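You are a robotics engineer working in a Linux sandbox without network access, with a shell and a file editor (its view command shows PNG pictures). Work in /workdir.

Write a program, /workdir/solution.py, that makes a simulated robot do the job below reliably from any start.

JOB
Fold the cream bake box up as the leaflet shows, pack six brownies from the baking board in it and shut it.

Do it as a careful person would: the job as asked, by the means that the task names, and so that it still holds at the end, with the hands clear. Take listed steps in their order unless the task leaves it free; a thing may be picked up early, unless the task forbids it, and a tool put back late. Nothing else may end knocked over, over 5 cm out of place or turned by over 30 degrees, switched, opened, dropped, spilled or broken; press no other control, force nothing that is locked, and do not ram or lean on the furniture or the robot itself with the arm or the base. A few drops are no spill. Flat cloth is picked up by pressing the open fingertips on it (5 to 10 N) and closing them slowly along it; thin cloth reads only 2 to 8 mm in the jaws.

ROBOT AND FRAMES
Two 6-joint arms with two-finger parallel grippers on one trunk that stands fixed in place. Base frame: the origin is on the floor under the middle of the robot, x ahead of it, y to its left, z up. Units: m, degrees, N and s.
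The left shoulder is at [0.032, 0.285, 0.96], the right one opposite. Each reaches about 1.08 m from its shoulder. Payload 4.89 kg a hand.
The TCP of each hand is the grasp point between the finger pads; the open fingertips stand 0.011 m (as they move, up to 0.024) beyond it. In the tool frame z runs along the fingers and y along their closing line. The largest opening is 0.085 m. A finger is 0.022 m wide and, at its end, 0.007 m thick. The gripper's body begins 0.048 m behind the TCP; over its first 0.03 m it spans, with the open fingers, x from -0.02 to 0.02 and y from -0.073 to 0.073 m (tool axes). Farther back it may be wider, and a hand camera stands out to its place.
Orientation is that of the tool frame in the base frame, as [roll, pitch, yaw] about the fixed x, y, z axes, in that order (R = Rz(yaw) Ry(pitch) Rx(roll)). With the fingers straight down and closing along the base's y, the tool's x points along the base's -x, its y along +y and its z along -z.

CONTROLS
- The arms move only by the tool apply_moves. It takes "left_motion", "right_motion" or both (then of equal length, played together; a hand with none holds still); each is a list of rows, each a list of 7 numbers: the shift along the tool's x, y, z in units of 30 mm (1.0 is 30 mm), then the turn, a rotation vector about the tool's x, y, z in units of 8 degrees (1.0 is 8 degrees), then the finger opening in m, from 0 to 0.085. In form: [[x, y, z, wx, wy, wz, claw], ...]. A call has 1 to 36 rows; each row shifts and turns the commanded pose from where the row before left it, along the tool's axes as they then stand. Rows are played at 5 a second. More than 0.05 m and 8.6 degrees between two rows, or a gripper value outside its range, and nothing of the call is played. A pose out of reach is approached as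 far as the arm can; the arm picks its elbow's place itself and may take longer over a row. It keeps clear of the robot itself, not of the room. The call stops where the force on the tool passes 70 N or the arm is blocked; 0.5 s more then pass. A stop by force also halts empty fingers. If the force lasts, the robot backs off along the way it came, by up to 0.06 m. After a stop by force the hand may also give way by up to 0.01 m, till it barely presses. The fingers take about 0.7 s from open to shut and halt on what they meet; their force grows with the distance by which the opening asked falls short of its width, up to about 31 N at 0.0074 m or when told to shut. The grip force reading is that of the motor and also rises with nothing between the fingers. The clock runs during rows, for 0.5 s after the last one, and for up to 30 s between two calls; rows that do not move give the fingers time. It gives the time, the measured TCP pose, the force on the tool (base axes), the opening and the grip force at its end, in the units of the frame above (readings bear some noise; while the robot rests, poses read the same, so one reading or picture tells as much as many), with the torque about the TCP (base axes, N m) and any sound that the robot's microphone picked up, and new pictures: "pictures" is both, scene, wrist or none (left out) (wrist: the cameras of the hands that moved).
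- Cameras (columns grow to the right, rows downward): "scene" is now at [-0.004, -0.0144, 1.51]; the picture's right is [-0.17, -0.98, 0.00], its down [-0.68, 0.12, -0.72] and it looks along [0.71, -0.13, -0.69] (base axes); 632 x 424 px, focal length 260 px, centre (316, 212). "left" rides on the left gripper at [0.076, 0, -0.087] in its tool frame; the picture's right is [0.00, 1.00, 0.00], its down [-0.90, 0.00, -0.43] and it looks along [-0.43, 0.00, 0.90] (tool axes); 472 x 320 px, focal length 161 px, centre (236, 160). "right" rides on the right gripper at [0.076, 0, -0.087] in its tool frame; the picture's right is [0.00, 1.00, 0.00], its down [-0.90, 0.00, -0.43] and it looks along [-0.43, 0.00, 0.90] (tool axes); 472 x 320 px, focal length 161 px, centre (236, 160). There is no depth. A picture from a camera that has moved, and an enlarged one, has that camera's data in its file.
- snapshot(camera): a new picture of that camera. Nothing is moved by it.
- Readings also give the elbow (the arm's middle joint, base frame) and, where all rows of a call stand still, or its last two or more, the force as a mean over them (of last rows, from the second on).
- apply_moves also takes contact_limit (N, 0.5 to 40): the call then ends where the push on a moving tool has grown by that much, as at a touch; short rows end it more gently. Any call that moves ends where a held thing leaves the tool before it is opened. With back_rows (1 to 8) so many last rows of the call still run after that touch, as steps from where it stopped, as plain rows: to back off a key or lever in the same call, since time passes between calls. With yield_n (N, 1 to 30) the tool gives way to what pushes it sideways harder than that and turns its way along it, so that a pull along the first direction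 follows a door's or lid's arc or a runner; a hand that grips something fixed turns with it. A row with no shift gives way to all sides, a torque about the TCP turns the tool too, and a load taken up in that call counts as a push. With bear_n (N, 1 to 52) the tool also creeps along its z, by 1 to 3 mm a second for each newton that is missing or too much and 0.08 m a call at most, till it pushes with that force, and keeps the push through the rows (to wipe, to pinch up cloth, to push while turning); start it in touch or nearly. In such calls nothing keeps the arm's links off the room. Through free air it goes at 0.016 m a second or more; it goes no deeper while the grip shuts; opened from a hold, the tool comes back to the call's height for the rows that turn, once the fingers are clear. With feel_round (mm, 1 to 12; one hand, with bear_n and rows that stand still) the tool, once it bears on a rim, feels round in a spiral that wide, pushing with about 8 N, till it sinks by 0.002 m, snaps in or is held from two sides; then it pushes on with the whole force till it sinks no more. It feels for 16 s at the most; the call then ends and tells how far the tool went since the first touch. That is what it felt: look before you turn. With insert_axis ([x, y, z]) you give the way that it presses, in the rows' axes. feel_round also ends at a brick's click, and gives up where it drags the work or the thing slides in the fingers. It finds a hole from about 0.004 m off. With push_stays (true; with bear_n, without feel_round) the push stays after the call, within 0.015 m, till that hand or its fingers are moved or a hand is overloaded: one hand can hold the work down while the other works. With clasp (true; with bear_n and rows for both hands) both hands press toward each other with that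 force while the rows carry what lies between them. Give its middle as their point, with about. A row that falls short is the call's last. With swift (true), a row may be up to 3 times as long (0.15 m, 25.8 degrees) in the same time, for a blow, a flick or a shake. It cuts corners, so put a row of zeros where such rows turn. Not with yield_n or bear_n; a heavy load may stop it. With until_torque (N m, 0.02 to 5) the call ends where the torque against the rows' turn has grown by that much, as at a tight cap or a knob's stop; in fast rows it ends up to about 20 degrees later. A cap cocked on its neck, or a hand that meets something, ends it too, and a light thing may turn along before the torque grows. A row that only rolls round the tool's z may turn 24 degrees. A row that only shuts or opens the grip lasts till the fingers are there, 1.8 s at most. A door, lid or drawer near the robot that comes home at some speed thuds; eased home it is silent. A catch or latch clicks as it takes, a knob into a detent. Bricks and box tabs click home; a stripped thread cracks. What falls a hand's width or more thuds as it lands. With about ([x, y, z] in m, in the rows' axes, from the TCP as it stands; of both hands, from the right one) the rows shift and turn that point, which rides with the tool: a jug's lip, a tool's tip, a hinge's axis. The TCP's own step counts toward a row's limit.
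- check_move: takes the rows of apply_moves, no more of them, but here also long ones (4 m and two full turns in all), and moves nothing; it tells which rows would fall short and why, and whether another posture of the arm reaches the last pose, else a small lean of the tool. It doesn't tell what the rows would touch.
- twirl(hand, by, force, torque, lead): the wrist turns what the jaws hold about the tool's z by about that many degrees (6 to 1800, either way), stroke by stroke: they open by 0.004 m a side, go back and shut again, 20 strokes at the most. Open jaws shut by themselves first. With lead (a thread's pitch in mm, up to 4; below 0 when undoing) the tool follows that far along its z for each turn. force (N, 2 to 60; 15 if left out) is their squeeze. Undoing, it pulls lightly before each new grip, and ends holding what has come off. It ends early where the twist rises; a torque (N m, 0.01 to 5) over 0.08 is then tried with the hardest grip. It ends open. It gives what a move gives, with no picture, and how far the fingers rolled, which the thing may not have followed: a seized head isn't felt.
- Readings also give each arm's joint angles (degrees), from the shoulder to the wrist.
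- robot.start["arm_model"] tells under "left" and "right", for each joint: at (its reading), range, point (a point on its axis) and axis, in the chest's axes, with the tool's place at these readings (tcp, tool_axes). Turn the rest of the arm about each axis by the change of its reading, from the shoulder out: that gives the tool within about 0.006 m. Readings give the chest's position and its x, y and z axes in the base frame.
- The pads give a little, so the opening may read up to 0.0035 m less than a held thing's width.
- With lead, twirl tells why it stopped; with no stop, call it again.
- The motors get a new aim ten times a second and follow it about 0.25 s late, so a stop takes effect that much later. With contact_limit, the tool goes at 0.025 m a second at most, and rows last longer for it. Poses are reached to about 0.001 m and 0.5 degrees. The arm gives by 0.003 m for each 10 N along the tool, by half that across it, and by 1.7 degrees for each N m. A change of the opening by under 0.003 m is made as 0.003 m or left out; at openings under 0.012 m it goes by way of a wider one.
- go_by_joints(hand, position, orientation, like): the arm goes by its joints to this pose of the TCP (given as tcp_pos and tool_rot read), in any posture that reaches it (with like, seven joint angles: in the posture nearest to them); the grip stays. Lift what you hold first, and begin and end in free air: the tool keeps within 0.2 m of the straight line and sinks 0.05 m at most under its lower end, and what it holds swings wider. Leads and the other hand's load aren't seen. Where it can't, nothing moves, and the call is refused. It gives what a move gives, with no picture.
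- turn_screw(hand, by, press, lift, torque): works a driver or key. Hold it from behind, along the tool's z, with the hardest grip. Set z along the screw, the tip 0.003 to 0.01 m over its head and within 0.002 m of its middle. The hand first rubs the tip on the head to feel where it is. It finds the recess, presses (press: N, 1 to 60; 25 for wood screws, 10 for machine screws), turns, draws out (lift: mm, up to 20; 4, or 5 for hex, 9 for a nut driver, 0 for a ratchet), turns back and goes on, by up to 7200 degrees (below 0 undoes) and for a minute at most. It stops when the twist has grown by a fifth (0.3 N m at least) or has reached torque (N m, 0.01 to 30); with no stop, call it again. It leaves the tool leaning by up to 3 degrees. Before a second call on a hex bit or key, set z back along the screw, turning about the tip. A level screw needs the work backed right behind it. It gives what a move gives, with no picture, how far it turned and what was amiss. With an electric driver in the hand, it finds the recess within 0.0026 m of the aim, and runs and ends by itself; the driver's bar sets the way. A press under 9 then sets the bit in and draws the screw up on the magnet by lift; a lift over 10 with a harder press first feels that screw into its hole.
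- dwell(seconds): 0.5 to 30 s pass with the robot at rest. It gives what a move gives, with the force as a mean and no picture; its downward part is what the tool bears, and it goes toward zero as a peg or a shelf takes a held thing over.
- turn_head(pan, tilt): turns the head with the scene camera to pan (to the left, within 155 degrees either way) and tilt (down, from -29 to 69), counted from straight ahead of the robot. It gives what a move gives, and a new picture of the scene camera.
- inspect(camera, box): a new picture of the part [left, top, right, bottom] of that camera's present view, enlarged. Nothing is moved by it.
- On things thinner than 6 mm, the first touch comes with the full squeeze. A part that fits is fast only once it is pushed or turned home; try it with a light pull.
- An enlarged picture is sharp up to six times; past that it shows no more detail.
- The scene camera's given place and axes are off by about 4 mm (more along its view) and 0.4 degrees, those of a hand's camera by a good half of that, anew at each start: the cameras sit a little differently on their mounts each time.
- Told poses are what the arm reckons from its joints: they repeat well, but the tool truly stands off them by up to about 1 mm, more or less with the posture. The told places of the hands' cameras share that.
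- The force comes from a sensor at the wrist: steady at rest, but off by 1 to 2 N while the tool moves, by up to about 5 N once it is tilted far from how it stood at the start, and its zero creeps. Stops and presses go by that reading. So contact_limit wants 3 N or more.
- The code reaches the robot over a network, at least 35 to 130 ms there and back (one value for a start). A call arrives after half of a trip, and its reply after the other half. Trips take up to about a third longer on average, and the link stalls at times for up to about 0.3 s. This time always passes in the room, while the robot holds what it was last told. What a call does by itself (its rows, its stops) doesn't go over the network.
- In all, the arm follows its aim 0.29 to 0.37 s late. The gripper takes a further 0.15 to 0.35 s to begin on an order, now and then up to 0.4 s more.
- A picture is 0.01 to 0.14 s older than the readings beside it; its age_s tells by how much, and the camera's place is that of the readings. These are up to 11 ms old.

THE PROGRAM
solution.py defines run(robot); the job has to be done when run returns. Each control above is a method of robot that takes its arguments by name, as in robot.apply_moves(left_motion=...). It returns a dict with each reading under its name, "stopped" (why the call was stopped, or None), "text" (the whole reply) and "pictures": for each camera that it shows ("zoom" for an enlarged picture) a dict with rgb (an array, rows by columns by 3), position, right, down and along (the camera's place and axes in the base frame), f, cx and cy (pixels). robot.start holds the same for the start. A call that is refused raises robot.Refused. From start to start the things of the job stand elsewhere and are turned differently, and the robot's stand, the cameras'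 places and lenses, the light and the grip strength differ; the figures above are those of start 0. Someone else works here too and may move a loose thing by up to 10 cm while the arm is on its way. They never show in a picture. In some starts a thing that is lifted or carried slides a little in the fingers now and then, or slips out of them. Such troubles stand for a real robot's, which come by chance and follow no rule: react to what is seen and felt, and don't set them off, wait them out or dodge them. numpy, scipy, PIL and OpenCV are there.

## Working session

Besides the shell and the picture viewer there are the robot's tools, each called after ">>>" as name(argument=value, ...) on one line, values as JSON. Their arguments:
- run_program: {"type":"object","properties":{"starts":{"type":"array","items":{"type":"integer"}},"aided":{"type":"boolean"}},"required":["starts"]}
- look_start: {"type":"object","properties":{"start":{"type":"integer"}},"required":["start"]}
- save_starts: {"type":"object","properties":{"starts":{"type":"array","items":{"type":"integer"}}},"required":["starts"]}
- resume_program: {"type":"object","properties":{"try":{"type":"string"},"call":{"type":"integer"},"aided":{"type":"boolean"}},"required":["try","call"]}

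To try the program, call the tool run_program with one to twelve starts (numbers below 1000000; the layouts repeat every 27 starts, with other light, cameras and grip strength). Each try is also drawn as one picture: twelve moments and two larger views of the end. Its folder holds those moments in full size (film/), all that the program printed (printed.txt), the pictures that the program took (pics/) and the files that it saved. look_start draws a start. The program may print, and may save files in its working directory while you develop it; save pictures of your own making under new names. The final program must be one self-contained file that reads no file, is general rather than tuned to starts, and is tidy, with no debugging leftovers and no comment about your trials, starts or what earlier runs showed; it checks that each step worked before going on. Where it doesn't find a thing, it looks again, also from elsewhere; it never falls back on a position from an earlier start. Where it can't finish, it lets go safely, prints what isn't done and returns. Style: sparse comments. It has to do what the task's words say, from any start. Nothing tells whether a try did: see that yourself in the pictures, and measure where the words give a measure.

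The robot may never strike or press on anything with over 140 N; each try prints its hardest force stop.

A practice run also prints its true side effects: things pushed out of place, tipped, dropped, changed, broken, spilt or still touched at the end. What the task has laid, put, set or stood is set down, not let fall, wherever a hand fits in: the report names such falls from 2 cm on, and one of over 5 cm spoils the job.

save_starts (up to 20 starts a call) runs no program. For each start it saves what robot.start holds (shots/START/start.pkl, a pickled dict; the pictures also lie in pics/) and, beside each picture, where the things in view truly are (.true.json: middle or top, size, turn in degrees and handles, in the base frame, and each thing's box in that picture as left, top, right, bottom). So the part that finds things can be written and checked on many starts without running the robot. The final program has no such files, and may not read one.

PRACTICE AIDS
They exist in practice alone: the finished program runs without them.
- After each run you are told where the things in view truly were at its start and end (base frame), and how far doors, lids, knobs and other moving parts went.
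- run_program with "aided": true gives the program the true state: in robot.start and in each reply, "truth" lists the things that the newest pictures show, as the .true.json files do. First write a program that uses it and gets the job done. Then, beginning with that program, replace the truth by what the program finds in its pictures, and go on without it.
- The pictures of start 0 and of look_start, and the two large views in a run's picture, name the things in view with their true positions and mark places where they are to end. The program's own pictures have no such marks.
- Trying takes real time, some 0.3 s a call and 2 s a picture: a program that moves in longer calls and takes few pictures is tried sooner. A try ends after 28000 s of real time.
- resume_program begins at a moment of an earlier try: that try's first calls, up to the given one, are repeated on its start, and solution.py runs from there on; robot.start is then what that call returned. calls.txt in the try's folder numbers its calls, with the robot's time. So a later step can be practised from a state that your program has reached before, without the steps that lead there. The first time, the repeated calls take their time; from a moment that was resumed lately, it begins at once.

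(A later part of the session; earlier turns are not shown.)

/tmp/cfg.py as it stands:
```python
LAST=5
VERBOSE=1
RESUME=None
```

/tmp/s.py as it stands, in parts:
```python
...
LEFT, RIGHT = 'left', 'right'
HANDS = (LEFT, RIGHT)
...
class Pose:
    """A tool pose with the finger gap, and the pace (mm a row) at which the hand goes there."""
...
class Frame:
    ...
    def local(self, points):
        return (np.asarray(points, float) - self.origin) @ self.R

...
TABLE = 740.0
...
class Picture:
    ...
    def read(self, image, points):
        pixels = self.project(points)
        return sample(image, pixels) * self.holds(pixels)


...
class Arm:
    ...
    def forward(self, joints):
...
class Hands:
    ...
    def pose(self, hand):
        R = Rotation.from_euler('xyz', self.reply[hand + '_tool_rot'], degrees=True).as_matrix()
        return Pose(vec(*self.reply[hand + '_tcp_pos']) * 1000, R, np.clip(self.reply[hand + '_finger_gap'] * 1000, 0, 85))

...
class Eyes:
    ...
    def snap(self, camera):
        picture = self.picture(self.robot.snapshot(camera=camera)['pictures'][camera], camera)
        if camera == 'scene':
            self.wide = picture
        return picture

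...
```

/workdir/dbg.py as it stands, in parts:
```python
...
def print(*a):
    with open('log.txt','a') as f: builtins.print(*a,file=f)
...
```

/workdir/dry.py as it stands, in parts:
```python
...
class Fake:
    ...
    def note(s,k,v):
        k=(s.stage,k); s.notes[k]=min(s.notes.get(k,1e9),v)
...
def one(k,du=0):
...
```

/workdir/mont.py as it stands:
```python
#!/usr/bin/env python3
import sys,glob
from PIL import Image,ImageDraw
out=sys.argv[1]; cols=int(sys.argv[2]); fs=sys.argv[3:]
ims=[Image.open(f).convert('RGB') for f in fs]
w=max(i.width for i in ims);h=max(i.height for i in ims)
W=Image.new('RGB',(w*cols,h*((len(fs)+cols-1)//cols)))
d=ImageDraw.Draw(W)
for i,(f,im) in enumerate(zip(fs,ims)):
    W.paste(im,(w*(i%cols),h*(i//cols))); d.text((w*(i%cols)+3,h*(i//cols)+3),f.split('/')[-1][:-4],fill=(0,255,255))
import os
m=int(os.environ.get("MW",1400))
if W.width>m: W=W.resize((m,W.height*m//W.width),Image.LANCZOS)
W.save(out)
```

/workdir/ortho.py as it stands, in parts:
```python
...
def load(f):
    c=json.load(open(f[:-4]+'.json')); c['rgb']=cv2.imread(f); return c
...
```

```bash
cd /workdir; cat dbg.py dev.sh build.sh dry.py; for s in 2 17 14; do echo == $s; ls runs/032_start$s runs/032_start$s/*/ | head -30; done
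```

```text
# ======== development layer
import builtins,time,traceback
np.set_printoptions(suppress=True,precision=1,linewidth=200)
T0=time.time()
def print(*a):
    with open('log.txt','a') as f: builtins.print(*a,file=f)
NAMES={'front wall':'front','wall top':'top','inner wall':'inner','back wall':'back','lid':'lid','lid flap':'flap'}
for w,s_ in(('left',-1),('right',1)): NAMES.update({f'{w} side':('side',s_),f'{w} lid wing':('wing',s_),f'{w} back ear':('ear',s_,1),f'{w} front ear':('ear',s_,-1)})
def short(h): return h if isinstance(h,str) else h[0][0]+'LR'[h[1]>0]+('' if len(h)<3 else 'fb'[h[2]>0])
def true_state(truth):
    T={t['name'][15:]:t for t in truth or [] if t['name'].startswith('cream')}
    out={NAMES[k]:t['now'] for k,t in T.items() if 'now' in t}
    M={'left side':(-86.5,0),'right side':(86.5,0),'back wall':(0,91.5),'front wall':(0,-91.5)}
    if abs(out.get('back',9))<1:
        M['lid']=(0,142.7)
        if abs(out.get('lid',9))<1: M.update({'lid flap':(0,315.3),'left lid wing':(-82.1,229.5),'right lid wing':(82.1,229.5)})
    a=[M[k] for k in M if k in T]; b=[T[k]['pivot'][:2] for k in M if k in T]
    if '' in T: a.append((0,0)); b.append(T['']['centre'][:2])
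    if len(a)>1:
        a=np.array(a)@[1,1j]; b=np.array(b)@[1000,1000j]
        w=np.sum((b-b.mean())*np.conj(a-a.mean())); w/=abs(w); o=b.mean()-w*a.mean()
        out.update(x=o.real,y=o.imag,yaw=np.degrees(np.angle(w)))
    return out
class Spy:
    def __init__(s,robot): s._r=robot; s.start=dict(robot.start); s.Refused=robot.Refused; s.n=RESUME['n'] if RESUME else 0; s.truth=None; s.t=0; s.last=None
    def __getattr__(s,name):
        def call(**k):
            s.n+=1; r=getattr(s._r,name)(**k)
            if r.get('truth') is not None and r.get('pictures'): s.truth=r['truth']
            if r.get('pictures'): s.last=list(r['pictures'].values())[0]
            s.t=r.get('time_s',s.t)
            if name=='check_move':
                if 'every row' not in r['text']: print(f'   #{s.n} check',' '.join(r['text'].split())[:170])
            elif name=='apply_moves':
                extra=[l for l in r['text'].split('\n') if not l.startswith(('time_s','left_','right_','chest','head','left joints','right joints','stops so far'))]
                if extra: print(f'   #{s.n} !',' | '.join(extra).replace('; the commanded pose is now the measured one','').replace('the held thing left the tool','left')[:200])
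                F={h[0]:np.round(r[h+'_wrist_force']).astype(int).tolist() for h in HANDS if h+'_motion' in k and np.linalg.norm(r[h+'_wrist_force'])>6 and h not in JOB.hands.pressing}
                if F and VERBOSE: print(f'   #{s.n} force',F)
            return r
        return call
def compare(state,support):
    t=true_state(JOB.robot.truth); o=''
    if 'x' in t:
        e=frame_of({**t,'z':TABLE}).local(frame_of(state).origin); o=f"e=({e[0]:.1f},{e[1]:.1f},{wrap(state['yaw']-t['yaw']):.1f})"
    o+=f' sup={share_found(support):.2f}/{sum(support.values())[0]:.0f}'
    for h in CARD.hinges:
        if h in JOB.loose or abs(t.get(h,state[h])-state[h])>4: o+=f" {short(h)}={state[h]:.0f}"+(f"/{t[h]:.0f}" if h in t else '')
    return o
_locate=locate_card
def locate_card(guess,pictures,loose,unknown):
    state,support=_locate(guess,pictures,loose,unknown)
    who=traceback.extract_stack()[-2].name
    text=compare(state,support)
    if who=='box_in_place': text=' '.join(text.split()[:2])+f' d={apart(state,guess):.1f}'
    print(f'  #{JOB.robot.n} t={JOB.robot.t:.0f} {"here" if who=="box_in_place" else who}',text)
    DUMP.append(dict(n=JOB.robot.n,guess=dict(guess),loose=list(loose),unknown=dict(unknown),state=dict(state),truth=true_state(JOB.robot.truth),mounts={k:v.copy() for k,v in JOB.eyes.mounts.items()},solids=[x for h in HANDS for x in JOB.hands.solids(h)]))
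    return state,support
DUMP=[]
def snapshot_state(j,k):
    r=lambda d:{a:round(float(b),2) for a,b in d.items()}
    return dict(k=k,n=j.robot.n,box=r(j.box),loose=list(j.loose),table=[*j.table.origin.tolist(),float(j.table.yaw)],board=r(j.board),brownies=[r(b) for b in j.brownies],
        mounts={a:b.tolist() for a,b in j.eyes.mounts.items()},clicks=j.hands.clicks,rest={h:q.tolist() for h,q in j.hands.rest_joints.items()},model=j.robot.start['arm_model'],
        gaps={h:j.hands.aim[h].gap for h in HANDS})
def run(robot):
    global JOB
    import pickle
    robot=Spy(robot)
    if RESUME:
        robot.start['arm_model']=RESUME['model']
        if 'left_tcp_pos' not in robot.start: robot.start.update(robot.dwell(seconds=.5))
    j=JOB=Job(robot); first=0
    if RESUME:
        R=RESUME; j.box=R['box']; j.loose=set(R['loose']); j.table=Frame(*R['table']); j.board=R['board']; j.brownies=R['brownies']; j.hands.clicks=R['clicks']; first=R['k']
        j.hands.rest_joints={h:np.array(q) for h,q in R['rest'].items()}
        for a,b in R['mounts'].items(): j.eyes.mounts[a][:]=b
        for h in HANDS: j.hands.aim[h].gap=R['gaps'][h]
        j.eyes.snap('scene')
    steps='survey fold_sides fold_ears fold_front seat_front fold_lid_flaps raise_lid pack shut'.split()
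    for k,name in list(enumerate(steps))[first:LAST]:
        if k:
            with open('states.txt','a') as f: builtins.print(repr(snapshot_state(j,k)),file=f)
        print(f'== {k} {name} #{robot.n} t={robot.t:.0f} real={time.time()-T0:.0f}')
        try: getattr(j,name)()
        except Exception as e:
            print('STOP',name,repr(e))
            if not isinstance(e,Trouble): print(traceback.format_exc()[-900:])
            break
        if k==0: print('  table',j.table.origin,round(j.table.yaw,1),compare(j.box,j.support),len(j.brownies))
    else:
        if LAST and LAST<9:
            with open('states.txt','a') as f: builtins.print(repr(snapshot_state(j,LAST)),file=f)
    pickle.dump(DUMP,open('dump.pkl','wb'))
    print(f'== end #{robot.n} t={robot.t:.0f} real={time.time()-T0:.0f}')
#!/bin/bash
# dev.sh LAST [run_dir stage]  -> solution.py with the development layer
R=None; [ -n "$2" ] && R=$(grep "^{'k': $3," $(find runs/$2 -name states.txt) | tail -1)
printf "LAST=$1\nVERBOSE=${V:-1}\nRESUME=%s\n" "$R" > /tmp/cfg.py
sh build.sh dbg.py /tmp/cfg.py; [ -n "$2" ] && echo "$R" | cut -c1-30; true
#!/bin/sh
cat src/a_geometry.py src/b_vision.py src/c_robot.py src/d_strokes.py src/e_job.py src/f_pack.py "$@" > ${OUT:-solution.py}; python3 -m py_compile ${OUT:-solution.py}
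import pickle,sys,os,time,traceback
os.system('OUT=/tmp/s.py sh build.sh'); exec(open('/tmp/s.py').read())
np.set_printoptions(suppress=True,precision=1,linewidth=200)
L=pickle.load(open('layouts.pkl','rb'))
def solve(arm,q,pose,lim):
    for _ in range(20):
        p,R,P,W=arm.forward(q); e=np.r_[(pose.p-p)/300,Rotation.from_matrix(pose.R@R.T).as_rotvec()]
        if np.abs(e).max()<1e-3: return q
        J=np.vstack([np.cross(W,p-P).T/300,W.T]); d=J.T@np.linalg.solve(J@J.T+1e-5*np.eye(6),e)
        q=np.clip(q+np.degrees(d)*min(1,.4/np.abs(d).max()),*lim.T)
def segdist(a,b,c,d):
    t=np.linspace(0,1,7)[:,None]; return np.linalg.norm((a+(b-a)*t)[:,None]-(c+(d-c)*t),axis=-1).min()
class Fake:
    class Refused(Exception): pass
    def __init__(s,k):
        r=pickle.load(open(f'shots/{k}/start.pkl','rb')); r.pop('pictures'); s.start=r; s.r=dict(r); s.t=0; s.notes={}; s.stage=''
        s.arm={h:Arm(r['arm_model'][h],r['chest position']) for h in HANDS}
        s.lim={h:np.array(r['arm_model'][h]['range'])[JOINTS]+np.outer([2,2,8,2,2,2],[1,-1]) for h in HANDS}
        s.q={h:vec(*r[h+'_joint angles'])[JOINTS] for h in HANDS}
        s.pose={h:Pose(vec(*r[h+'_tcp_pos'])*1000,Rotation.from_euler('xyz',r[h+'_tool_rot'],degrees=True).as_matrix(),85) for h in HANDS}
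    def check_move(s,**k): return {'text':'ok'}
    def note(s,k,v):
        k=(s.stage,k); s.notes[k]=min(s.notes.get(k,1e9),v)
    def limbs(s,h):
        P=s.arm[h].forward(s.q[h])[2]; q=s.pose[h]; a=q.p+np.array([(0,0,-100),(30,0,-95),(85,0,-100),(0,0,5),(0,0,-40),(0,-45,-65),(0,45,-65)])@q.R.T
        return [(P[2],P[3],45),(P[3],P[4],52),(P[4],P[5],52),(P[5],a[0],42),(a[1],a[2],22),(a[3],a[4],14),(a[5],a[6],25)]
    def apply_moves(s,left_motion=None,right_motion=None,contact_limit=None):
        M={h:m for h,m in((LEFT,left_motion),(RIGHT,right_motion)) if m}; n=len(list(M.values())[0]); s.t+=.5
        for i in range(n):
            dt=.2
            for h,m in M.items():
                row=vec(*m[i]); a=s.pose[h]
                assert np.linalg.norm(row[:3])*30<=50 and np.linalg.norm(row[3:6])*8<=8.6 and 0<=row[6]<=.085,row
                if np.abs(row[:6]).max()<1e-6 and abs(row[6]*1000-a.gap)>1: dt=1.0
                if contact_limit: dt=max(dt,np.linalg.norm(row[:3])*30/25)
                s.pose[h]=b=Pose(a.p+a.R@row[:3]*30,a.R@Rotation.from_rotvec(row[3:6]*8,degrees=True).as_matrix(),row[6]*1000)
                q=solve(s.arm[h],s.q[h],b,s.lim[h])
                if q is None: raise RuntimeError(f'IK {h} {b.p} {s.q[h]}')
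                s.q[h]=q
            s.t+=dt
            if i%2==0 or i==n-1:
                A,B=s.limbs(LEFT),s.limbs(RIGHT)
                if np.linalg.norm(s.pose[LEFT].p-s.pose[RIGHT].p)<600: s.note('arms',min(segdist(a,b,c,d)-r-t for a,b,r in A for c,d,t in B))
                for h in M:
                    if s.pose[h].p[2]<900 and s.stage!='pack':
                        pts=np.vstack(finger_solids(s.pose[h])); low=pts[pts[:,2]<TABLE+36]
                        if len(low): s.note('goods',min(gap_to(low,b,(43,52)) for b in s.job.brownies or [s.job.board]))
                    for a,b,r in (A if h==LEFT else B)[1:5]:
                        for p in(a,b):
                            if s.job.table and s.job.table.local(p)[0]>-r: s.note('table',p[2]-r-TABLE)
                            s.note('trunk',np.hypot(*p[:2])-r-250)
                            if s.job.table and p[2]-r<TABLE+300: s.note('leaflet',385+.3*(p[2]-TABLE)-s.job.table.local(p)[0]-r)
        for h in M:
            b=s.pose[h]; s.r.update({h+'_tcp_pos':list(b.p/1000),h+'_tool_rot':list(Rotation.from_matrix(b.R).as_euler('xyz',degrees=True)),h+'_finger_gap':max(b.gap,3)/1000,
              h+'_wrist_force':[0,0,30.*(b.p[2]<TABLE+14)],h+'_joint angles':list(np.insert(s.q[h],2,0))})
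        s.r.update(stopped=None,text='heard: click' if s.stage=='seat_front' else ''); return dict(s.r)
class Dry(Job):
    def look(s,unknown=None): s.looks+=1
    def box_in_place(s): s.looks+=1; return True
    def find_goods(s): s.park(); s.looks+=2
    def survey(s):
        l=s.layout; s.looks=0
        s.hands.go({h:[REST[h]] for h in HANDS}); s.hands.rest_joints={h:s.hands.joints(h) for h in HANDS}
        s.box.update(l['box']); s.board=l['board']; s.brownies=list(l['brownies']); E=Frame(*l['edge']); s.table=E.child(0,E.local((600,40,TABLE))[1],0)
        s.eyes.snap=lambda h:None
    def reach(s,ways):
        n=[0]
        def count():
            for w in ways: n[0]+=1; yield w
        h,st=super().reach(count()); s.used.append(h[0]+(str(n[0]-1) if n[0]>1 else '')); return h,st
    def station(s,*a):
        f=super().station(*a); s.used.append('@%.0f'%s.table.local(f.origin)[1]); return f
def fit_brownie(b,*a): return b
def one(k,du=0):
    r=Fake(k); j=r.job=Dry(r); j.layout=l=L[k]; l['edge']=(l['edge'][0] if k==14 else (616 if l['edge'][0]<635 else 666)+du,*l['edge'][1:3],round(l['edge'][3]/45)*45); t0=time.time(); out=[]
    for name in 'survey fold_sides fold_ears fold_front seat_front fold_lid_flaps raise_lid pack shut'.split():
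        r.stage=name; j.used=[]
        try: getattr(j,name)()
        except Exception as e:
            out.append(' '.join(j.used)+f' FAIL {name}: {e!r}')
            if not isinstance(e,(Trouble,RuntimeError)): traceback.print_exc()
            break
        out.append(' '.join(j.used))
    print(k,'|'.join(out),f't={r.t:.0f} looks={j.looks} cpu={time.time()-t0:.0f}',{f'{a}:{b}':round(v) for (a,b),v in r.notes.items() if v<8},flush=True)
if __name__=='__main__':
    from multiprocessing import Pool
    Pool(2).map(one,[int(a) for a in sys.argv[1:]] or range(27),1)
== 2
runs/032_start2:
calls.txt
dump.pkl
film
film.png
log.txt
pics
printed.txt
solution.py
states.txt

runs/032_start2/film/:
00_0s.png
01_24s.png
02_38s.png
03_63s.png
04_87s.png
05_106s.png
06_131s.png
07_168s.png
08_211s.png
09_273s.png
10_332s.png
11_391s.png

runs/032_start2/pics/:
000_left.json
000_left.png
000_right.json
000_right.png
== 17
runs/032_start17:
calls.txt
dump.pkl
film
film.png
log.txt
pics
printed.txt
solution.py
states.txt

runs/032_start17/film/:
00_0s.png
01_21s.png
02_36s.png
03_54s.png
04_81s.png
05_99s.png
06_127s.png
07_165s.png
08_207s.png
09_255s.png
10_329s.png
11_387s.png

runs/032_start17/pics/:
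000_left.json
000_left.png
000_right.json
000_right.png
== 14
runs/032_start14:
calls.txt
dump.pkl
film
film.png
log.txt
pics
printed.txt
solution.py
states.txt

runs/032_start14/film/:
00_0s.png
01_25s.png
02_38s.png
03_65s.png
04_84s.png
05_101s.png
06_122s.png
07_156s.png
08_188s.png
09_245s.png
10_291s.png
11_353s.png

runs/032_start14/pics/:
000_left.json
000_left.png
000_right.json
000_right.png
```

```bash
cd /workdir; cat runs/032_start2/log.txt; echo; cat runs/032_start14/log.txt | cut -c1-260
```

```text
== 0 survey #0 t=0 real=0
  #3 t=3 look  sup=0.75/241
  #24 t=36 look  sup=0.76/241
  table [616.9  40.1 740. ] 0.2  sup=0.76/241 6
== 1 fold_sides #30 t=38 real=50
  #33 t=45 here e=(0.9,3.1,0.2) sup=0.95/174 d=0.2
   #35 force {'l': [4, 0, 8]}
  #37 t=56 look  sup=0.97/239
  #41 t=63 here e=(1.0,2.2,0.1) sup=0.96/228 d=0.2
   #43 force {'r': [-8, -1, 30]}
  #44 t=69 here e=(0.9,2.3,0.1) sup=0.95/211 d=0.1
   #47 force {'l': [-8, -1, 10]}
  #50 t=91 look e=(1.0,2.4,-0.0) sup=0.95/273 sL=87/88 eLf=-24 eLb=-23
   #51 ! stopped in row 2 (right hand): left
  #59 t=106 here e=(0.7,2.4,0.1) sup=0.93/233 d=1.1
  #65 t=121 look  sup=0.96/228 sL=88 eLf=-23 eLb=-23
  #69 t=127 here e=(-2.3,1.5,-0.1) sup=0.93/190 d=0.2
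   #71 force {'l': [-4, 0, 25]}
  #72 t=132 here e=(-2.4,1.5,-0.1) sup=0.96/194 d=0.2
   #75 force {'r': [1, -5, 7]}
  #78 t=156 look e=(-1.8,1.7,0.3) sup=0.93/184 sL=87/87 eLf=-24/-24 eLb=-23/-24 sR=89/90 eRf=-32 eRb=-32/-32
== 2 fold_ears #78 t=156 real=245
   #79 ! stopped in row 2 (left hand): left
  #84 t=168 here e=(-2.2,1.3,-0.0) sup=0.93/166 d=1.2
   #86 force {'r': [-4, 0, 26]}
  #87 t=174 here e=(-2.0,1.6,0.2) sup=0.94/174 d=0.9
  #92 t=189 look e=(-2.3,1.6,0.3) sup=0.95/179 sL=81/80 eLf=-24 eLb=90/89 sR=89/90 eRf=-33/-32 eRb=-32/-32
  #97 t=203 look e=(-2.4,1.5,0.0) sup=0.89/188 sL=76/75 eLf=90/90 eLb=89/89 sR=89/90 eRf=-34/-32 eRb=-32/-32
   #98 ! stopped in row 2 (right hand): left
  #103 t=216 here e=(-2.2,1.4,0.2) sup=0.91/192 d=1.0
   #105 force {'l': [-4, -1, 29]}
  #106 t=222 here e=(-2.4,1.7,-0.1) sup=0.90/193 d=0.6
  #111 t=238 look e=(-2.1,1.5,0.2) sup=0.90/188 sL=76/75 eLf=89/90 eLb=89/89 sR=88/89 eRf=-33 eRb=89/87
  #116 t=253 look e=(-1.8,1.3,0.1) sup=0.95/183 sL=75/75 eLf=89/90 eLb=89/89 sR=87/87 eRf=87/88 eRb=88/87
== 3 fold_front #116 t=253 real=414
  #121 t=267 look e=(-2.0,1.9,0.0) sup=0.95/195 front=39/40 sL=75/75 eLf=88/90 eLb=89/89 sR=87/87 eRf=86/88 eRb=89/87
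   #124 force {'r': [-4, 2, 7]}
  #127 t=290 look e=(-1.5,2.0,0.2) sup=0.83/199 front=35/38 top=59 sL=74/75 eLf=89/90 eLb=89/89 sR=87/87 eRf=86/88 eRb=88/87
   #130 force {'r': [-21, 2, 21]}
   #131 ! stopped in row 23 (right hand): left
  #134 t=315 look e=(-4.4,-2.9,-0.3) sup=0.56/197 front=93/51 top=92 inner=99 sL=91/88 eLf=90/90 eLb=90/89 sR=90/90 eRf=90/88 eRb=90/87
  #137 t=317 look e=(-2.8,2.0,0.1) sup=0.96/191 front=49/51 top=19 inner=54 sL=89/88 eLf=90/90 eLb=90/89 sR=92/90 eRf=90/88 eRb=88/87
   #140 force {'r': [-13, -1, 9]}
  #143 t=344 look e=(-2.1,1.9,0.3) sup=0.84/188 front=84/90 top=92/80 inner=99/99 sL=89/89 eLf=90 eLb=90/89 sR=90/90 eRf=90 eRb=88/87
== 4 seat_front #143 t=344 real=593
   #144 ! stopped in row 2 (left hand): left
  #152 t=358 here e=(-2.7,2.0,0.1) sup=0.81/214 d=1.1
   #154 ! heard: click, click
  #158 t=373 look  sup=0.98/233 front=88 top=92 inner=99 sL=89 eLf=90 eLb=90 sR=91 eRf=90 eRb=88
  #161 t=380 here e=(1.3,2.5,-0.1) sup=0.98/219 d=0.2
  #165 t=391 look  sup=0.98/233 sL=90 eLf=90 eLb=90 sR=91 eRf=90 eRb=88
== end #165 t=391 real=666

== 0 survey #0 t=0 real=0
  #3 t=3 look  sup=1.00/227
  #24 t=37 look  sup=1.00/227
  table [472.1 168.7 740. ] -45.2  sup=1.00/227 6
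== 1 fold_sides #30 t=39 real=54
  #33 t=46 here e=(0.3,0.3,-0.1) sup=0.99/137 d=0.2
   #35 force {'l': [3, -2, 8]}
  #37 t=57 look e=(0.1,0.9,-0.1) sup=1.00/243
  #41 t=65 here e=(-0.1,0.8,-0.2) sup=1.00/231 d=0.1
   #43 force {'r': [-1, -4, 20]}
  #44 t=70 here e=(0.6,0.5,-0.2) sup=0.95/187 d=0.5
   #47 force {'l': [-3, 2, 11]}
  #50 t=92 look e=(0.8,0.8,0.0) sup=0.85/194 sL=89/89 eLf=-28/-32 eLb=-33
   #51 ! stopped in row 2 (right hand): left
  #59 t=107 here e=(0.2,0.7,-0.3) sup=0.89/206 d=1.9
  #65 t=120 look e=(-1.0,0.4,-0.2) sup=0.95/265 sL=90/89 eLf=-31/-32 eLb=-33
  #69 t=125 here e=(-1.0,0.3,-0.2) sup=0.94/252 d=0.1
   #71 force {'l': [-6, -5, 40]}
  #72 t=130 here e=(-1.1,0.3,-0.2) sup=0.94/236 d=0.2
   #75 force {'r': [-2, -6, 7]}
  #78 t=156 look e=(-1.7,0.4,-0.1) sup=0.77/301 sL=91/89 eLf=-31/-32 eLb=-33/-32 sR=87/88 eRf=-25 eRb=-25/-25
== 2 fold_ears #78 t=156 real=262
   #79 ! stopped in row 2 (left hand): left
  #84 t=169 here e=(-1.4,0.1,-0.5) sup=0.66/226 d=2.1
   #86 force {'r': [3, -1, 20]}
  #87 t=174 here e=(-1.9,-0.1,-0.4) sup=0.64/203 d=2.0
  #92 t=187 look e=(-1.8,-0.2,-0.3) sup=0.64/197 sL=87/85 eLf=-31 eLb=92/88 sR=87/88 eRf=-25/-25 eRb=-25/-25
  #97 t=200 look e=(-1.9,-0.3,-0.3) sup=0.60/194 sL=83/81 eLf=92/89 eLb=92/88 sR=87/88 eRf=-25/-25 eRb=-25/-25
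  #100 t=201 look e=(-2.0,-0.3,-0.3) sup=0.61/195 sL=83/81 eLf=92/89 eLb=92/88 sR=87/88 eRf=-25/-25 eRb=-25/-25
   #101 ! stopped in row 2 (right hand): left
  #106 t=213 here e=(-1.7,0.3,-0.3) sup=0.77/304 d=0.8
   #108 force {'l': [-6, -5, 42]}
  #109 t=219 here e=(-1.7,0.2,-0.4) sup=0.72/290 d=0.8
  #114 t=237 look e=(-1.3,0.3,-0.3) sup=0.68/277 sL=83/81 eLf=90/89 eLb=92/88 sR=83/83 eRf=-25 eRb=88/88
  #119 t=257 look e=(-0.8,0.4,-0.2) sup=0.66/271 sL=82/81 eLf=90/89 eLb=92/88 sR=82/79 eRf=88/88 eRb=87/88
== 3 fold_front #119 t=257 real=441
   #121 ! the right forearm leant on something, up to 20 N | stopped in row 26 (right hand): the arm was blocked (forearm on something outside)
rolling the front wall: stopped in row 26 (right hand): the arm was blocked (forearm on something outside); the commanded pose is now the measured one; trying again
   #122 ! the right forearm leant on something, up to 15 N
   #123 ! the right forearm leant on something, up to 13 N
  #125 t=274 look e=(-1.1,0.3,-0.1) sup=0.70/300 sL=82/81 eLf=90/89 eLb=88/88 sR=82/79 eRf=87/88 eRb=87
  #129 t=279 here e=(-1.1,0.2,-0.0) sup=0.67/285 d=0.2
   #131 force {'l': [-7, -4, 42]}
  #132 t=284 here e=(-1.0,0.2,-0.2) sup=0.65/271 d=0.2
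   #134 ! the right forearm leant on something, up to 24 N
   #135 ! the right forearm leant on something, up to 56 N | hardest press of base, trunk or arm so far: 32 N | stopped in row 2 (right hand): the arm was blocked
rolling the front wall: stopped in row 2 (right hand): the arm was blocked; the commanded pose is now the measured one; trying again
   #136 ! hardest press of base, trunk or arm so far: 32 N
   #137 ! hardest press of base, trunk or arm so far: 32 N
   #138 ! hardest press of base, trunk or arm so far: 32 N
  #139 t=301 look e=(-1.5,0.1,-0.2) sup=0.69/300 front=0/-0 sL=82/81 eLf=90/89 eLb=88/88 sR=82/79 eRf=87/88 eRb=87
   #140 ! hardest press of base, trunk or arm so far: 32 N
   #142 ! hardest press of base, trunk or arm so far: 32 N
  #143 t=306 here e=(-1.2,0.1,-0.2) sup=0.67/285 d=0.3
   #144 ! hardest press of base, trunk or arm so far: 32 N
   #145 ! hardest press of base, trunk or arm so far: 32 N
   #145 force {'l': [-10, -6, 43]}
  #146 t=310 here e=(-1.2,-0.1,-0.1) sup=0.66/271 d=0.2
   #148 ! the right forearm leant on something, up to 40 N | hardest press of base, trunk or arm so far: 40 N
   #149 ! the right forearm leant on something, up to 50 N | hardest press of base, trunk or arm so far: 48 N | stopped in row 2 (right hand): the arm was blocked
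rolling the front wall: stopped in row 2 (right hand): the arm was blocked; the commanded pose is now the measured one; trying again
   #150 ! the right forearm leant on something, up to 21 N | hardest press of base, trunk or arm so far: 48 N
   #151 ! the right forearm leant on something, up to 19 N | hardest press of base, trunk or arm so far: 48 N
   #152 ! hardest press of base, trunk or arm so far: 48 N
  #153 t=326 look e=(-1.1,0.4,-0.2) sup=0.68/300 front=0/-0 sL=82/81 eLf=90/89 eLb=88/88 sR=82/79 eRf=87/88 eRb=87
   #154 ! hardest press of base, trunk or arm so far: 48 N
   #156 ! hardest press of base, trunk or arm so far: 48 N
  #157 t=332 here e=(-1.0,-0.0,-0.2) sup=0.68/285 d=0.5
   #158 ! hardest press of base, trunk or arm so far: 48 N
   #159 ! hardest press of base, trunk or arm so far: 48 N
   #159 force {'l': [-10, -4, 42]}
  #160 t=337 here e=(-1.3,0.1,-0.2) sup=0.65/271 d=0.3
   #162 ! the right forearm leant on something, up to 20 N | hardest press of base, trunk or arm so far: 48 N | stopped in row 26 (right hand): the arm was blocked (forearm on something outside)
rolling the front wall: stopped in row 26 (right hand): the arm was blocked (forearm on something outside); the commanded pose is now the measured one; trying again
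   #163 ! the right forearm leant on something, up to 17 N | hardest press of base, trunk or arm so far: 48 N
   #164 ! the right forearm leant on something, up to 15 N | hardest press of base, trunk or arm so far: 48 N
   #165 ! hardest press of base, trunk or arm so far: 48 N
  #166 t=353 look e=(-0.8,0.7,-0.2) sup=0.68/300 front=1/-0 sL=82/81 eLf=90/89 eLb=88/88 sR=82/79 eRf=87/88 eRb=87
STOP fold_front Trouble('rolling the front wall did not work')
== end #166 t=353 real=591
```

```bash
cd /workdir; tail -32 runs/032_start17/log.txt | cut -c1-220
```

```text
  #72 t=129 here e=(-2.3,-1.1,-0.4) sup=0.97/195 d=0.2
   #75 force {'r': [-1, -7, 7]}
  #78 t=153 look e=(-2.1,-1.0,-0.2) sup=0.92/185 sL=87/86 eLf=-20/-21 eLb=-20/-21 sR=88/89 eRf=-30 eRb=-29/-30
== 2 fold_ears #78 t=153 real=254
   #79 ! stopped in row 2 (left hand): left
  #84 t=165 here e=(-2.2,-1.2,-0.5) sup=0.91/162 d=0.9
   #86 force {'r': [-5, -1, 22]}
  #87 t=170 here e=(-2.0,-1.0,-0.5) sup=0.95/170 d=0.6
  #92 t=185 look e=(-2.1,-1.0,-0.2) sup=0.93/162 sL=83/82 eLf=-20 eLb=83/88 sR=88/89 eRf=-29/-30 eRb=-29/-30
  #97 t=199 look e=(-2.3,-1.1,-0.4) sup=0.88/173 sL=79/78 eLf=89/89 eLb=84/88 sR=88/89 eRf=-30/-30 eRb=-29/-30
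   #98 ! stopped in row 2 (right hand): left
  #103 t=211 here e=(-2.1,-1.2,-0.3) sup=0.88/182 d=0.8
   #105 force {'l': [-5, -2, 31]}
  #106 t=216 here e=(-2.2,-0.8,-0.3) sup=0.90/195 d=0.5
  #111 t=231 look e=(-2.1,-0.9,-0.3) sup=0.88/194 sL=79/78 eLf=89/89 eLb=84/88 sR=86/87 eRf=-30 eRb=91/88
  #116 t=248 look e=(-1.6,-1.3,-0.2) sup=0.89/193 sL=78/78 eLf=89/89 eLb=84/88 sR=87/85 eRf=87/87 eRb=88/88
== 3 fold_front #116 t=248 real=422
  #121 t=265 look e=(-1.9,-0.9,-0.3) sup=0.92/205 front=38/39 sL=78/78 eLf=89/89 eLb=84/88 sR=86/85 eRf=86/87 eRb=89/88
  #127 t=288 look e=(-0.5,-1.2,-0.1) sup=0.92/218 front=37/38 top=55 sL=77/78 eLf=89/89 eLb=84/88 sR=84/85 eRf=86/87 eRb=90/88
   #130 force {'r': [-15, 1, 19]}
   #131 ! stopped in row 22 (right hand): left
  #134 t=314 look e=(-1.9,-0.9,-0.3) sup=0.76/160 front=50/51 top=91 inner=100 sL=88/87 eLf=90/89 eLb=90/88 sR=90/90 eRf=90/87 eRb=89/88
   #137 force {'r': [-4, 0, 6]}
  #140 t=340 look e=(-2.6,-0.9,-0.4) sup=0.83/184 front=88/90 top=92/78 inner=99/101 sL=91/90 eLf=90 eLb=90/88 sR=90/90 eRf=90 eRb=90/88
== 4 seat_front #140 t=340 real=601
   #141 ! stopped in row 2 (left hand): left
  #149 t=353 here e=(-2.5,-0.8,-0.4) sup=0.84/192 d=2.4
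  #155 t=368 look  sup=0.98/253 front=88 top=92 inner=99 sL=91 eLf=90 eLb=89 sR=90 eRf=90 eRb=88
  #158 t=375 here e=(-1.5,1.7,-0.2) sup=0.99/238 d=0.1
   #160 ! heard: click, click
  #162 t=387 look  sup=0.96/261 sL=91 eLf=90 eLb=88 sR=91 eRf=90 eRb=87
== end #162 t=387 real=674
```

View /workdir/runs/032_start14/film.png

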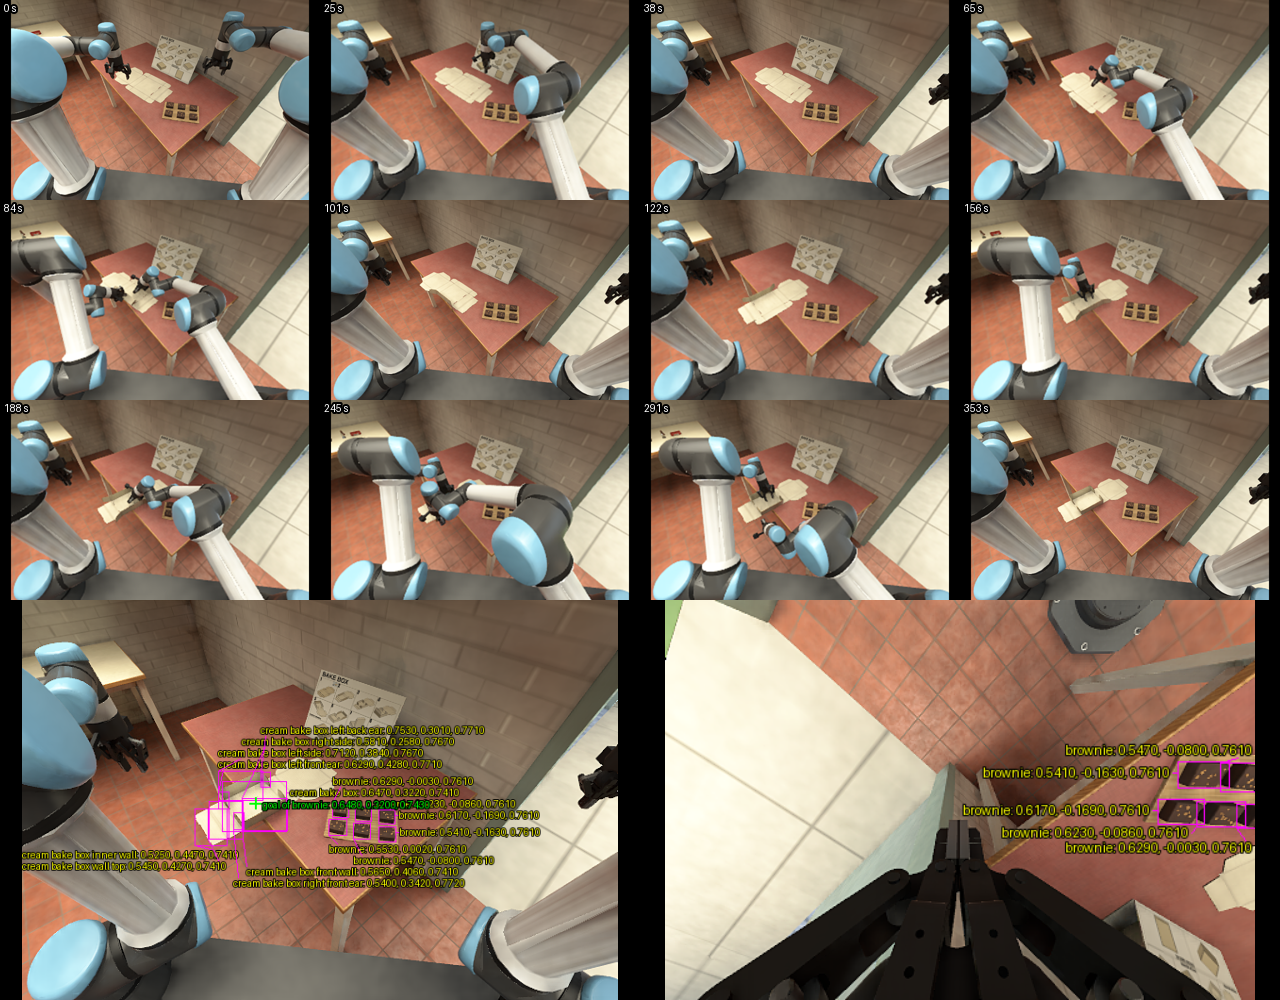

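```bash
cd /workdir; cat > /tmp/q.py <<'E'
import pickle,numpy as np
np.set_printoptions(suppress=True,precision=3,linewidth=200)
r=pickle.load(open('shots/14/start.pkl','rb'))
for h in('left','right'):
    m=r['arm_model'][h]
    for k in range(7): print(h,k,m['at'][k],m['range'][k],m['point'][k],m['axis'][k])
    print(m['tcp'],m['tool_axes'])
L=pickle.load(open('layouts.pkl','rb'))
for k in range(27):
    l=L[k]; print(k,np.round(l['edge']),[round(l['box'][a]) for a in('x','y','yaw')],[round(l['board'][a]) for a in('x','y','yaw')],max(round(b['x']) for b in l['brownies']),[a for a in l if a not in('edge','box','board','brownies')])
E
python3 /tmp/q.py; sed -n '119,123p;133,136p' runs/032_start14/calls.txt | cut -c1-300
```

```text
left 0 -2.91 [-170.0, 170.0] [0.06, 0.42, 0.0] [0.0, 0.0, -1.0]
left 1 13.34 [-95.0, 112.0] [0.067, 0.2822, 0.0] [-0.0508, 0.9987, 0.0]
left 2 0.0 [0.0, 0.0] [0.067, 0.2822, 0.0] [0.0, 0.0, 0.0]
left 3 98.1 [2.0, 164.0] [0.1583, 0.418, 0.4135] [-0.0508, 0.9987, 0.0]
left 4 111.45 [-66.0, 273.0] [0.5227, 0.4365, 0.2702] [0.0508, -0.9987, 0.0]
left 5 89.99 [-170.0, 170.0] [0.5292, 0.3097, 0.2702] [0.9987, 0.0508, 0.0002]
left 6 -2.87 [-175.0, 175.0] [0.6291, 0.3148, 0.1703] [-0.0002, 0.0001, 1.0]
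[0.6291, 0.3147, 0.0282] [[-1.0, -0.0007, -0.0002], [-0.0007, 1.0, -0.0001], [0.0002, -0.0001, -1.0]]
right 0 4.53 [-170.0, 170.0] [0.06, -0.42, 0.0] [0.0, 0.0, 1.0]
right 1 17.77 [-95.0, 112.0] [0.0491, -0.2824, 0.0] [-0.0791, 0.9969, 0.0]
right 2 0.0 [0.0, 0.0] [0.0491, -0.2824, 0.0] [0.0, 0.0, 0.0]
right 3 84.61 [2.0, 164.0] [0.1888, -0.4028, 0.4047] [-0.0791, 0.9969, 0.0]
right 4 102.37 [-66.0, 273.0] [0.5705, -0.3725, 0.3207] [0.0791, -0.9969, 0.0]
right 5 89.99 [-170.0, 170.0] [0.5604, -0.2459, 0.3207] [-0.9969, -0.0791, 0.0001]
right 6 4.5 [-175.0, 175.0] [0.6601, -0.238, 0.2207] [-0.0001, 0.0002, -1.0]
[0.6601, -0.2379, 0.0786] [[-1.0, -0.0006, 0.0001], [-0.0006, 1.0, 0.0002], [-0.0001, 0.0002, -1.0]]
0 [611.  36. 740.   0.] [768, 37, 31] [880, -302, -132] 967 []
1 [671. 224. 740.  -0.] [807, 224, -10] [888, -166, -120] 979 []
2 [602.  48. 740.  -0.] [767, 48, -14] [839, -299, 155] 909 []
3 [614. 221. 740.   1.] [786, 222, 18] [749, -163, -168] 803 []
4 [652.  88. 740.  -0.] [842, 88, 6] [885, -278, 26] 956 []
5 [607. 231. 740.   0.] [763, 232, -10] [915, -213, -9] 966 []
6 [606. 176. 740.   0.] [867, 177, 14] [788, -208, -74] 878 []
7 [612.  55. 740.  -0.] [791, 55, -22] [869, -233, 97] 956 []
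8 [597. 249. 740.  -0.] [803, 248, -30] [814, -200, -172] 864 []
9 [617.  53. 740.   0.] [809, 53, -20] [860, -339, 115] 951 []
10 [653. 179. 740.   0.] [778, 179, -2] [925, -194, -10] 974 []
11 [601. 229. 740.   0.] [832, 230, 20] [788, -141, -25] 857 []
12 [622. 316. 740.   0.] [865, 316, 24] [807, -117, -41] 890 []
13 [605. 199. 740.  -0.] [785, 199, -15] [809, -122, -48] 895 []
14 [596. 300. 740. -45.] [835, 190, -34] [585, -83, 176] 629 []
15 [610. 139. 740.  -0.] [799, 138, 4] [939, -256, 106] 1028 []
16 [602. 219. 740.   0.] [862, 220, 22] [835, -158, 159] 898 []
17 [670. 234. 740.  -0.] [821, 234, 14] [874, -131, 113] 965 []
18 [611. 121. 740.  -0.] [849, 120, 19] [800, -207, 63] 891 []
19 [615. 102. 740.   0.] [783, 102, -32] [820, -287, -15] 882 []
20 [610. 206. 740.  -0.] [795, 205, -11] [825, -147, -45] 910 []
21 [610. 202. 740.  -0.] [841, 202, 15] [828, -207, -85] 913 []
22 [654. 189. 740.   0.] [864, 190, 7] [818, -248, 159] 882 []
23 [606. 168. 740.  -0.] [838, 167, 7] [832, -257, 145] 911 []
24 [650.  85. 740.  -0.] [845, 84, -9] [869, -347, -25] 938 []
25 [593. 108. 740.   0.] [807, 108, 15] [902, -244, -23] 969 []
26 [618. 204. 740.   0.] [813, 204, 25] [834, -89, -94] 921 []
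119 257.0 s inspect
120 257.5 s check_move
121 264.1 s apply_moves
122 265.8 s apply_moves
123 268.4 s apply_moves
133 284.8 s check_move
134 290.7 s apply_moves
135 291.7 s apply_moves
136 293.4 s apply_moves
```

```bash
cd /workdir; python3 mont.py pics/m.png 2 runs/032_start14/film/09_245s.png runs/032_start14/film/10_291s.png; export OMP_NUM_THREADS=1; python3 dry.py 14 2
```

```text
2 |l r l @0 l l r|r l l l r r|r r r|@0 l r1|@0 l2 l r r r l|l r|@0 l2 r r r r r r|l r r l t=562 looks=52 cpu=4 {'fold_ears:arms': -1, 'fold_front:trunk': -67, 'fold_front:arms': -12, 'raise_lid:table': -4}
14 |l r3 l @200 l l r|r3 l l l r r|r r3 l1 l1|@180 l r|@160 l l r r r3 l|l r|@160 l r l4 l4 l4 l4 l4 FAIL pack: RuntimeError('IK right [723.2 189.  939.3] [ 37.2  69.9  15.1  86.7 101.9  82. ]') t=533 looks=49 cpu=7 {'fold_sides:trunk': -14, 'fold_sides:leaflet': -33, 'fold_ears:leaflet': -11, 'fold_ears:arms': -1, 'fold_front:trunk': -40, 'fold_front:leaflet': -9, 'fold_front:arms': 4, 'seat_front:leaflet': -11, 'fold_lid_flaps:trunk': -52, 'fold_lid_flaps:leaflet': -10, 'raise_lid:table': -4, 'raise_lid:trunk': -31, 'raise_lid:leaflet': -10, 'pack:arms': -98}
```

View /workdir/pics/m.png

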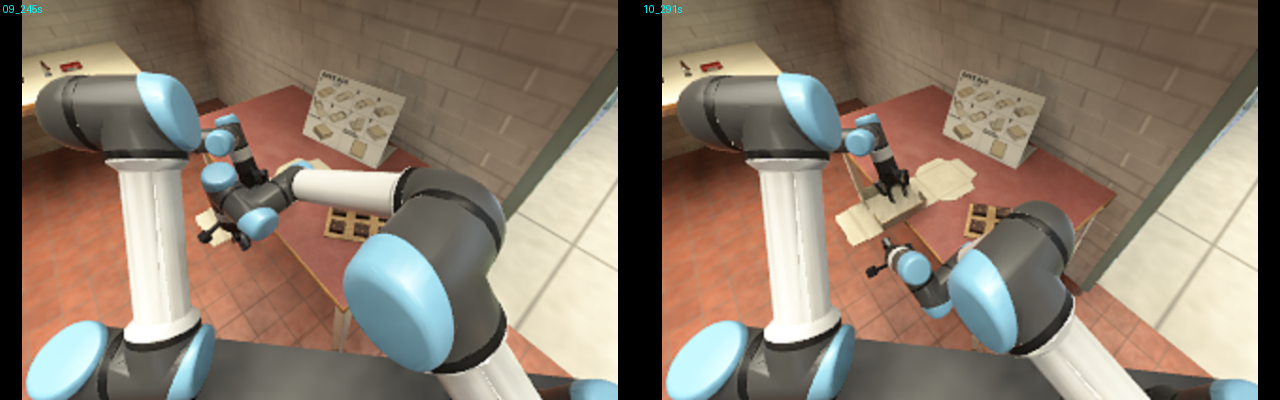

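```bash
cd /workdir; python3 - <<'E'
s=open('dbg.py').read()
s=s.replace("""if extra: print(f'   #{s.n} !',' | '.join(extra)""","""extra=[l for l in extra if not l.startswith('hardest press')]
                if any('arm' in l for l in extra): extra.append(str({h[0]:r[h+'_joint angles'] for h in HANDS}))
                if extra: print(f'   #{s.n} !',' | '.join(extra)""").replace("'left')[:200])","'left')[:330])")
s=s.replace("gaps={h:j.hands.aim[h].gap for h in HANDS})","""gaps={h:j.hands.aim[h].gap for h in HANDS},
        pressing={h:(q.p.tolist(),q.R.tolist(),q.gap,q.pace,j.pinned_at.tolist()) for h,q in j.hands.pressing.items()},extra={a:getattr(j,a) for a in('packed',) if hasattr(j,a)})""")
s=s.replace("        j.eyes.snap('scene')\n","""        for h,(p,RR,g,pace,at) in R.get('pressing',{}).items(): j.hands.pressing[h]=j.hands.aim[h]=Pose(p,np.array(RR),g,pace); j.pinned_at=np.array(at)
        j.eyes.snap('scene')
""")
open('dbg.py','w').write(s)
E
cat > /tmp/q.py <<'E'
import dry,numpy as np
from dry import *
old=Fake.apply_moves
def am(s,**k):
    r=old(s,**k)
    if s.stage=='fold_front' and 'right_motion' in k:
        P=s.arm[RIGHT].forward(s.q[RIGHT])[2]; print(s.q[RIGHT],s.job.table.local(P[2:]).round().tolist(),s.job.table.local(s.pose[RIGHT].p))
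    return r
Fake.apply_moves=am
one(14)
E
OMP_NUM_THREADS=1 PYTHONPATH=. python3 /tmp/q.py | cut -c1-200
```

```text
Traceback (most recent call last):
  File "/tmp/q.py", line 1, in <module>
    import dry,numpy as np
  File "/workdir/dry.py", line 2, in <module>
    os.system('OUT=/tmp/s.py sh build.sh'); exec(open('/tmp/s.py').read())
                                            ~~~~^^^^^^^^^^^^^^^^^^^^^^^^^^
  File "<string>", line 5, in <module>
ModuleNotFoundError: No module named 'cv2'
```

```bash
cd /workdir; echo $PYTHONPATH; sed -i '1i import sys; sys.path.insert(0,"/workdir")' /tmp/q.py; OMP_NUM_THREADS=1 python3 /tmp/q.py | cut -c1-200
```

```text
[ 54.1  61.3  95.  204.   96.8  96.1] [[65.0, -340.0, 424.0], [40.0, -185.0, 65.0], [-86.0, -205.0, 65.0], [-96.0, -64.0, 72.0]] [-96.4  41.5 -22.9]
[ 56.3  58.5  94.7 200.7  98.3  97.6] [[53.0, -353.0, 442.0], [18.0, -180.0, 92.0], [-106.0, -205.0, 92.0], [-119.0, -64.0, 99.0]] [-119.2   41.5    3.7]
[-38.6  -2.2 110.4 108.2  90.  -38.6] [[114.0, -702.0, 645.0], [484.0, -661.0, 522.0], [470.0, -534.0, 522.0], [569.0, -523.0, 422.0]] [ 568.9 -523.3  280. ]
[-38.6  -2.2 110.4 108.2  90.  -38.6] [[114.0, -702.0, 645.0], [484.0, -661.0, 522.0], [470.0, -534.0, 522.0], [569.0, -523.0, 422.0]] [ 568.9 -523.3  280. ]
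[ 36.8  54.7  69.2 154.3  71.7 151.8] [[173.0, -363.0, 466.0], [219.0, -41.0, 247.0], [94.0, -23.0, 247.0], [82.0, 115.0, 216.0]] [ 47.4 188.5  99.4]
[ 36.8  60.4  69.1 159.8  71.7 151.8] [[176.0, -341.0, 430.0], [219.0, -41.0, 181.0], [94.0, -23.0, 181.0], [82.0, 115.0, 150.0]] [ 47.4 188.5  33.4]
[ 36.8  62.4  68.7 161.5  71.7 151.8] [[177.0, -333.0, 417.0], [219.0, -41.0, 159.0], [94.0, -23.0, 159.0], [82.0, 115.0, 128.0]] [ 47.4 188.5  11.4]
[ 36.8  62.4  68.7 161.5  71.7 151.8] [[177.0, -333.0, 417.0], [219.0, -41.0, 159.0], [94.0, -23.0, 159.0], [82.0, 115.0, 128.0]] [ 47.4 188.5  11.4]
[ 36.8  62.4  68.7 161.5  71.7 151.8] [[177.0, -333.0, 417.0], [219.0, -41.0, 159.0], [94.0, -23.0, 159.0], [82.0, 115.0, 128.0]] [ 47.4 188.5  11.4]
[ 36.8  62.4  68.7 161.5  71.7 151.8] [[177.0, -333.0, 417.0], [219.0, -41.0, 159.0], [94.0, -23.0, 159.0], [82.0, 115.0, 128.0]] [ 47.4 188.5  11.4]
[ 36.8  62.4  68.7 161.5  71.7 151.8] [[177.0, -333.0, 417.0], [219.0, -41.0, 159.0], [94.0, -23.0, 159.0], [82.0, 115.0, 128.0]] [ 47.4 188.5  11.4]
[ 36.8  62.4  68.7 161.5  71.7 151.8] [[177.0, -333.0, 417.0], [219.0, -41.0, 159.0], [94.0, -23.0, 159.0], [82.0, 115.0, 128.0]] [ 47.4 188.5  11.4]
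[ 36.8  62.4  68.7 161.5  71.7 151.8] [[177.0, -333.0, 417.0], [219.0, -41.0, 159.0], [94.0, -23.0, 159.0], [82.0, 115.0, 128.0]] [ 47.4 188.5  11.4]
[ 36.8  62.4  68.7 161.5  71.7 151.8] [[177.0, -333.0, 417.0], [219.0, -41.0, 159.0], [94.0, -23.0, 159.0], [82.0, 115.0, 128.0]] [ 47.4 188.5  11.4]
[ 36.8  62.4  68.7 161.5  71.7 151.8] [[177.0, -333.0, 417.0], [219.0, -41.0, 159.0], [94.0, -23.0, 159.0], [82.0, 115.0, 128.0]] [ 47.4 188.5  11.4]
14 |l r3 l @200 l l r|r3 l l l r r|r r3 l1 l1|@180 l r|@160 l l r r r3 l|l r|@160 l r l4 l4 l4 l4 l4 FAIL pack: RuntimeError('IK right [723.2 189.  939.3] [ 37.2  69.9  15.1  86.7 101.9  82. ]') t=533
```

```bash
cd /workdir; python3 - <<'E'
s=open('dry.py').read()
s=s.replace("""                            if s.job.table and s.job.table.local(p)[0]>-r: s.note('table',p[2]-r-TABLE)
                            s.note('trunk',np.hypot(*p[:2])-r-250)
""","""                            if s.job.table and r==52: u=s.job.table.local(p); s.note('table',np.hypot(min(u[0],0),max(u[2],0))-100)
""")
open('dry.py','w').write(s)
E
export OMP_NUM_THREADS=1; python3 dry.py 14 2 17 26 | cut -c1-600
```

```text
2 |l r l @0 l l r|r l l l r r|r r r|@0 l r1|@0 l2 l r r r l|l r|@0 l2 r r r r r r|l r r l t=562 looks=52 cpu=5 {'fold_sides:table': -5, 'fold_ears:arms': -1, 'fold_front:arms': -12, 'fold_lid_flaps:table': -5, 'raise_lid:table': -23}
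14 |l r3 l @200 l l r|r3 l l l r r|r r3 l1 l1|@180 l r|@160 l l r r r3 l|l r|@160 l r l4 l4 l4 l4 l4 FAIL pack: RuntimeError('IK right [723.2 189.  939.3] [ 37.2  69.9  15.1  86.7 101.9  82. ]') t=533 looks=49 cpu=6 {'fold_sides:table': -20, 'fold_sides:leaflet': -33, 'fold_ears:leaflet': -11, 'fold_ears:arms': -1, 'fold_front:table': -35, 'fold_front:leaflet': -9, 'fold_front:arms': 4, 'seat_front:leaflet': -11, 'fold_lid_flaps:table': -35, 'fold_lid_flaps:leaflet': -10, 'raise_lid:table': -41, 'raise_lid:leaflet': -10, 'pack:arms': -98}
26 |l r l @180 l1 l r|r l l l r r|r r r|@80 l r1|@80 l l r r r l|l r|@80 l r16 r r r r r|l r r l t=585 looks=52 cpu=5 {'fold_sides:table': -6, 'fold_ears:arms': -1, 'fold_front:arms': -15, 'fold_lid_flaps:table': -5, 'raise_lid:table': -23}
17 |l r1 l @120 l1 l r|r l l l r r|r r r|@60 l r1|@60 l2 l r r r l|l r|@40 l2 r56 FAIL pack: Trouble('the place is out of reach') t=440 looks=47 cpu=6 {'fold_sides:table': -5, 'fold_ears:arms': -1, 'fold_front:arms': -12, 'fold_lid_flaps:table': -5, 'raise_lid:table': -23}
```

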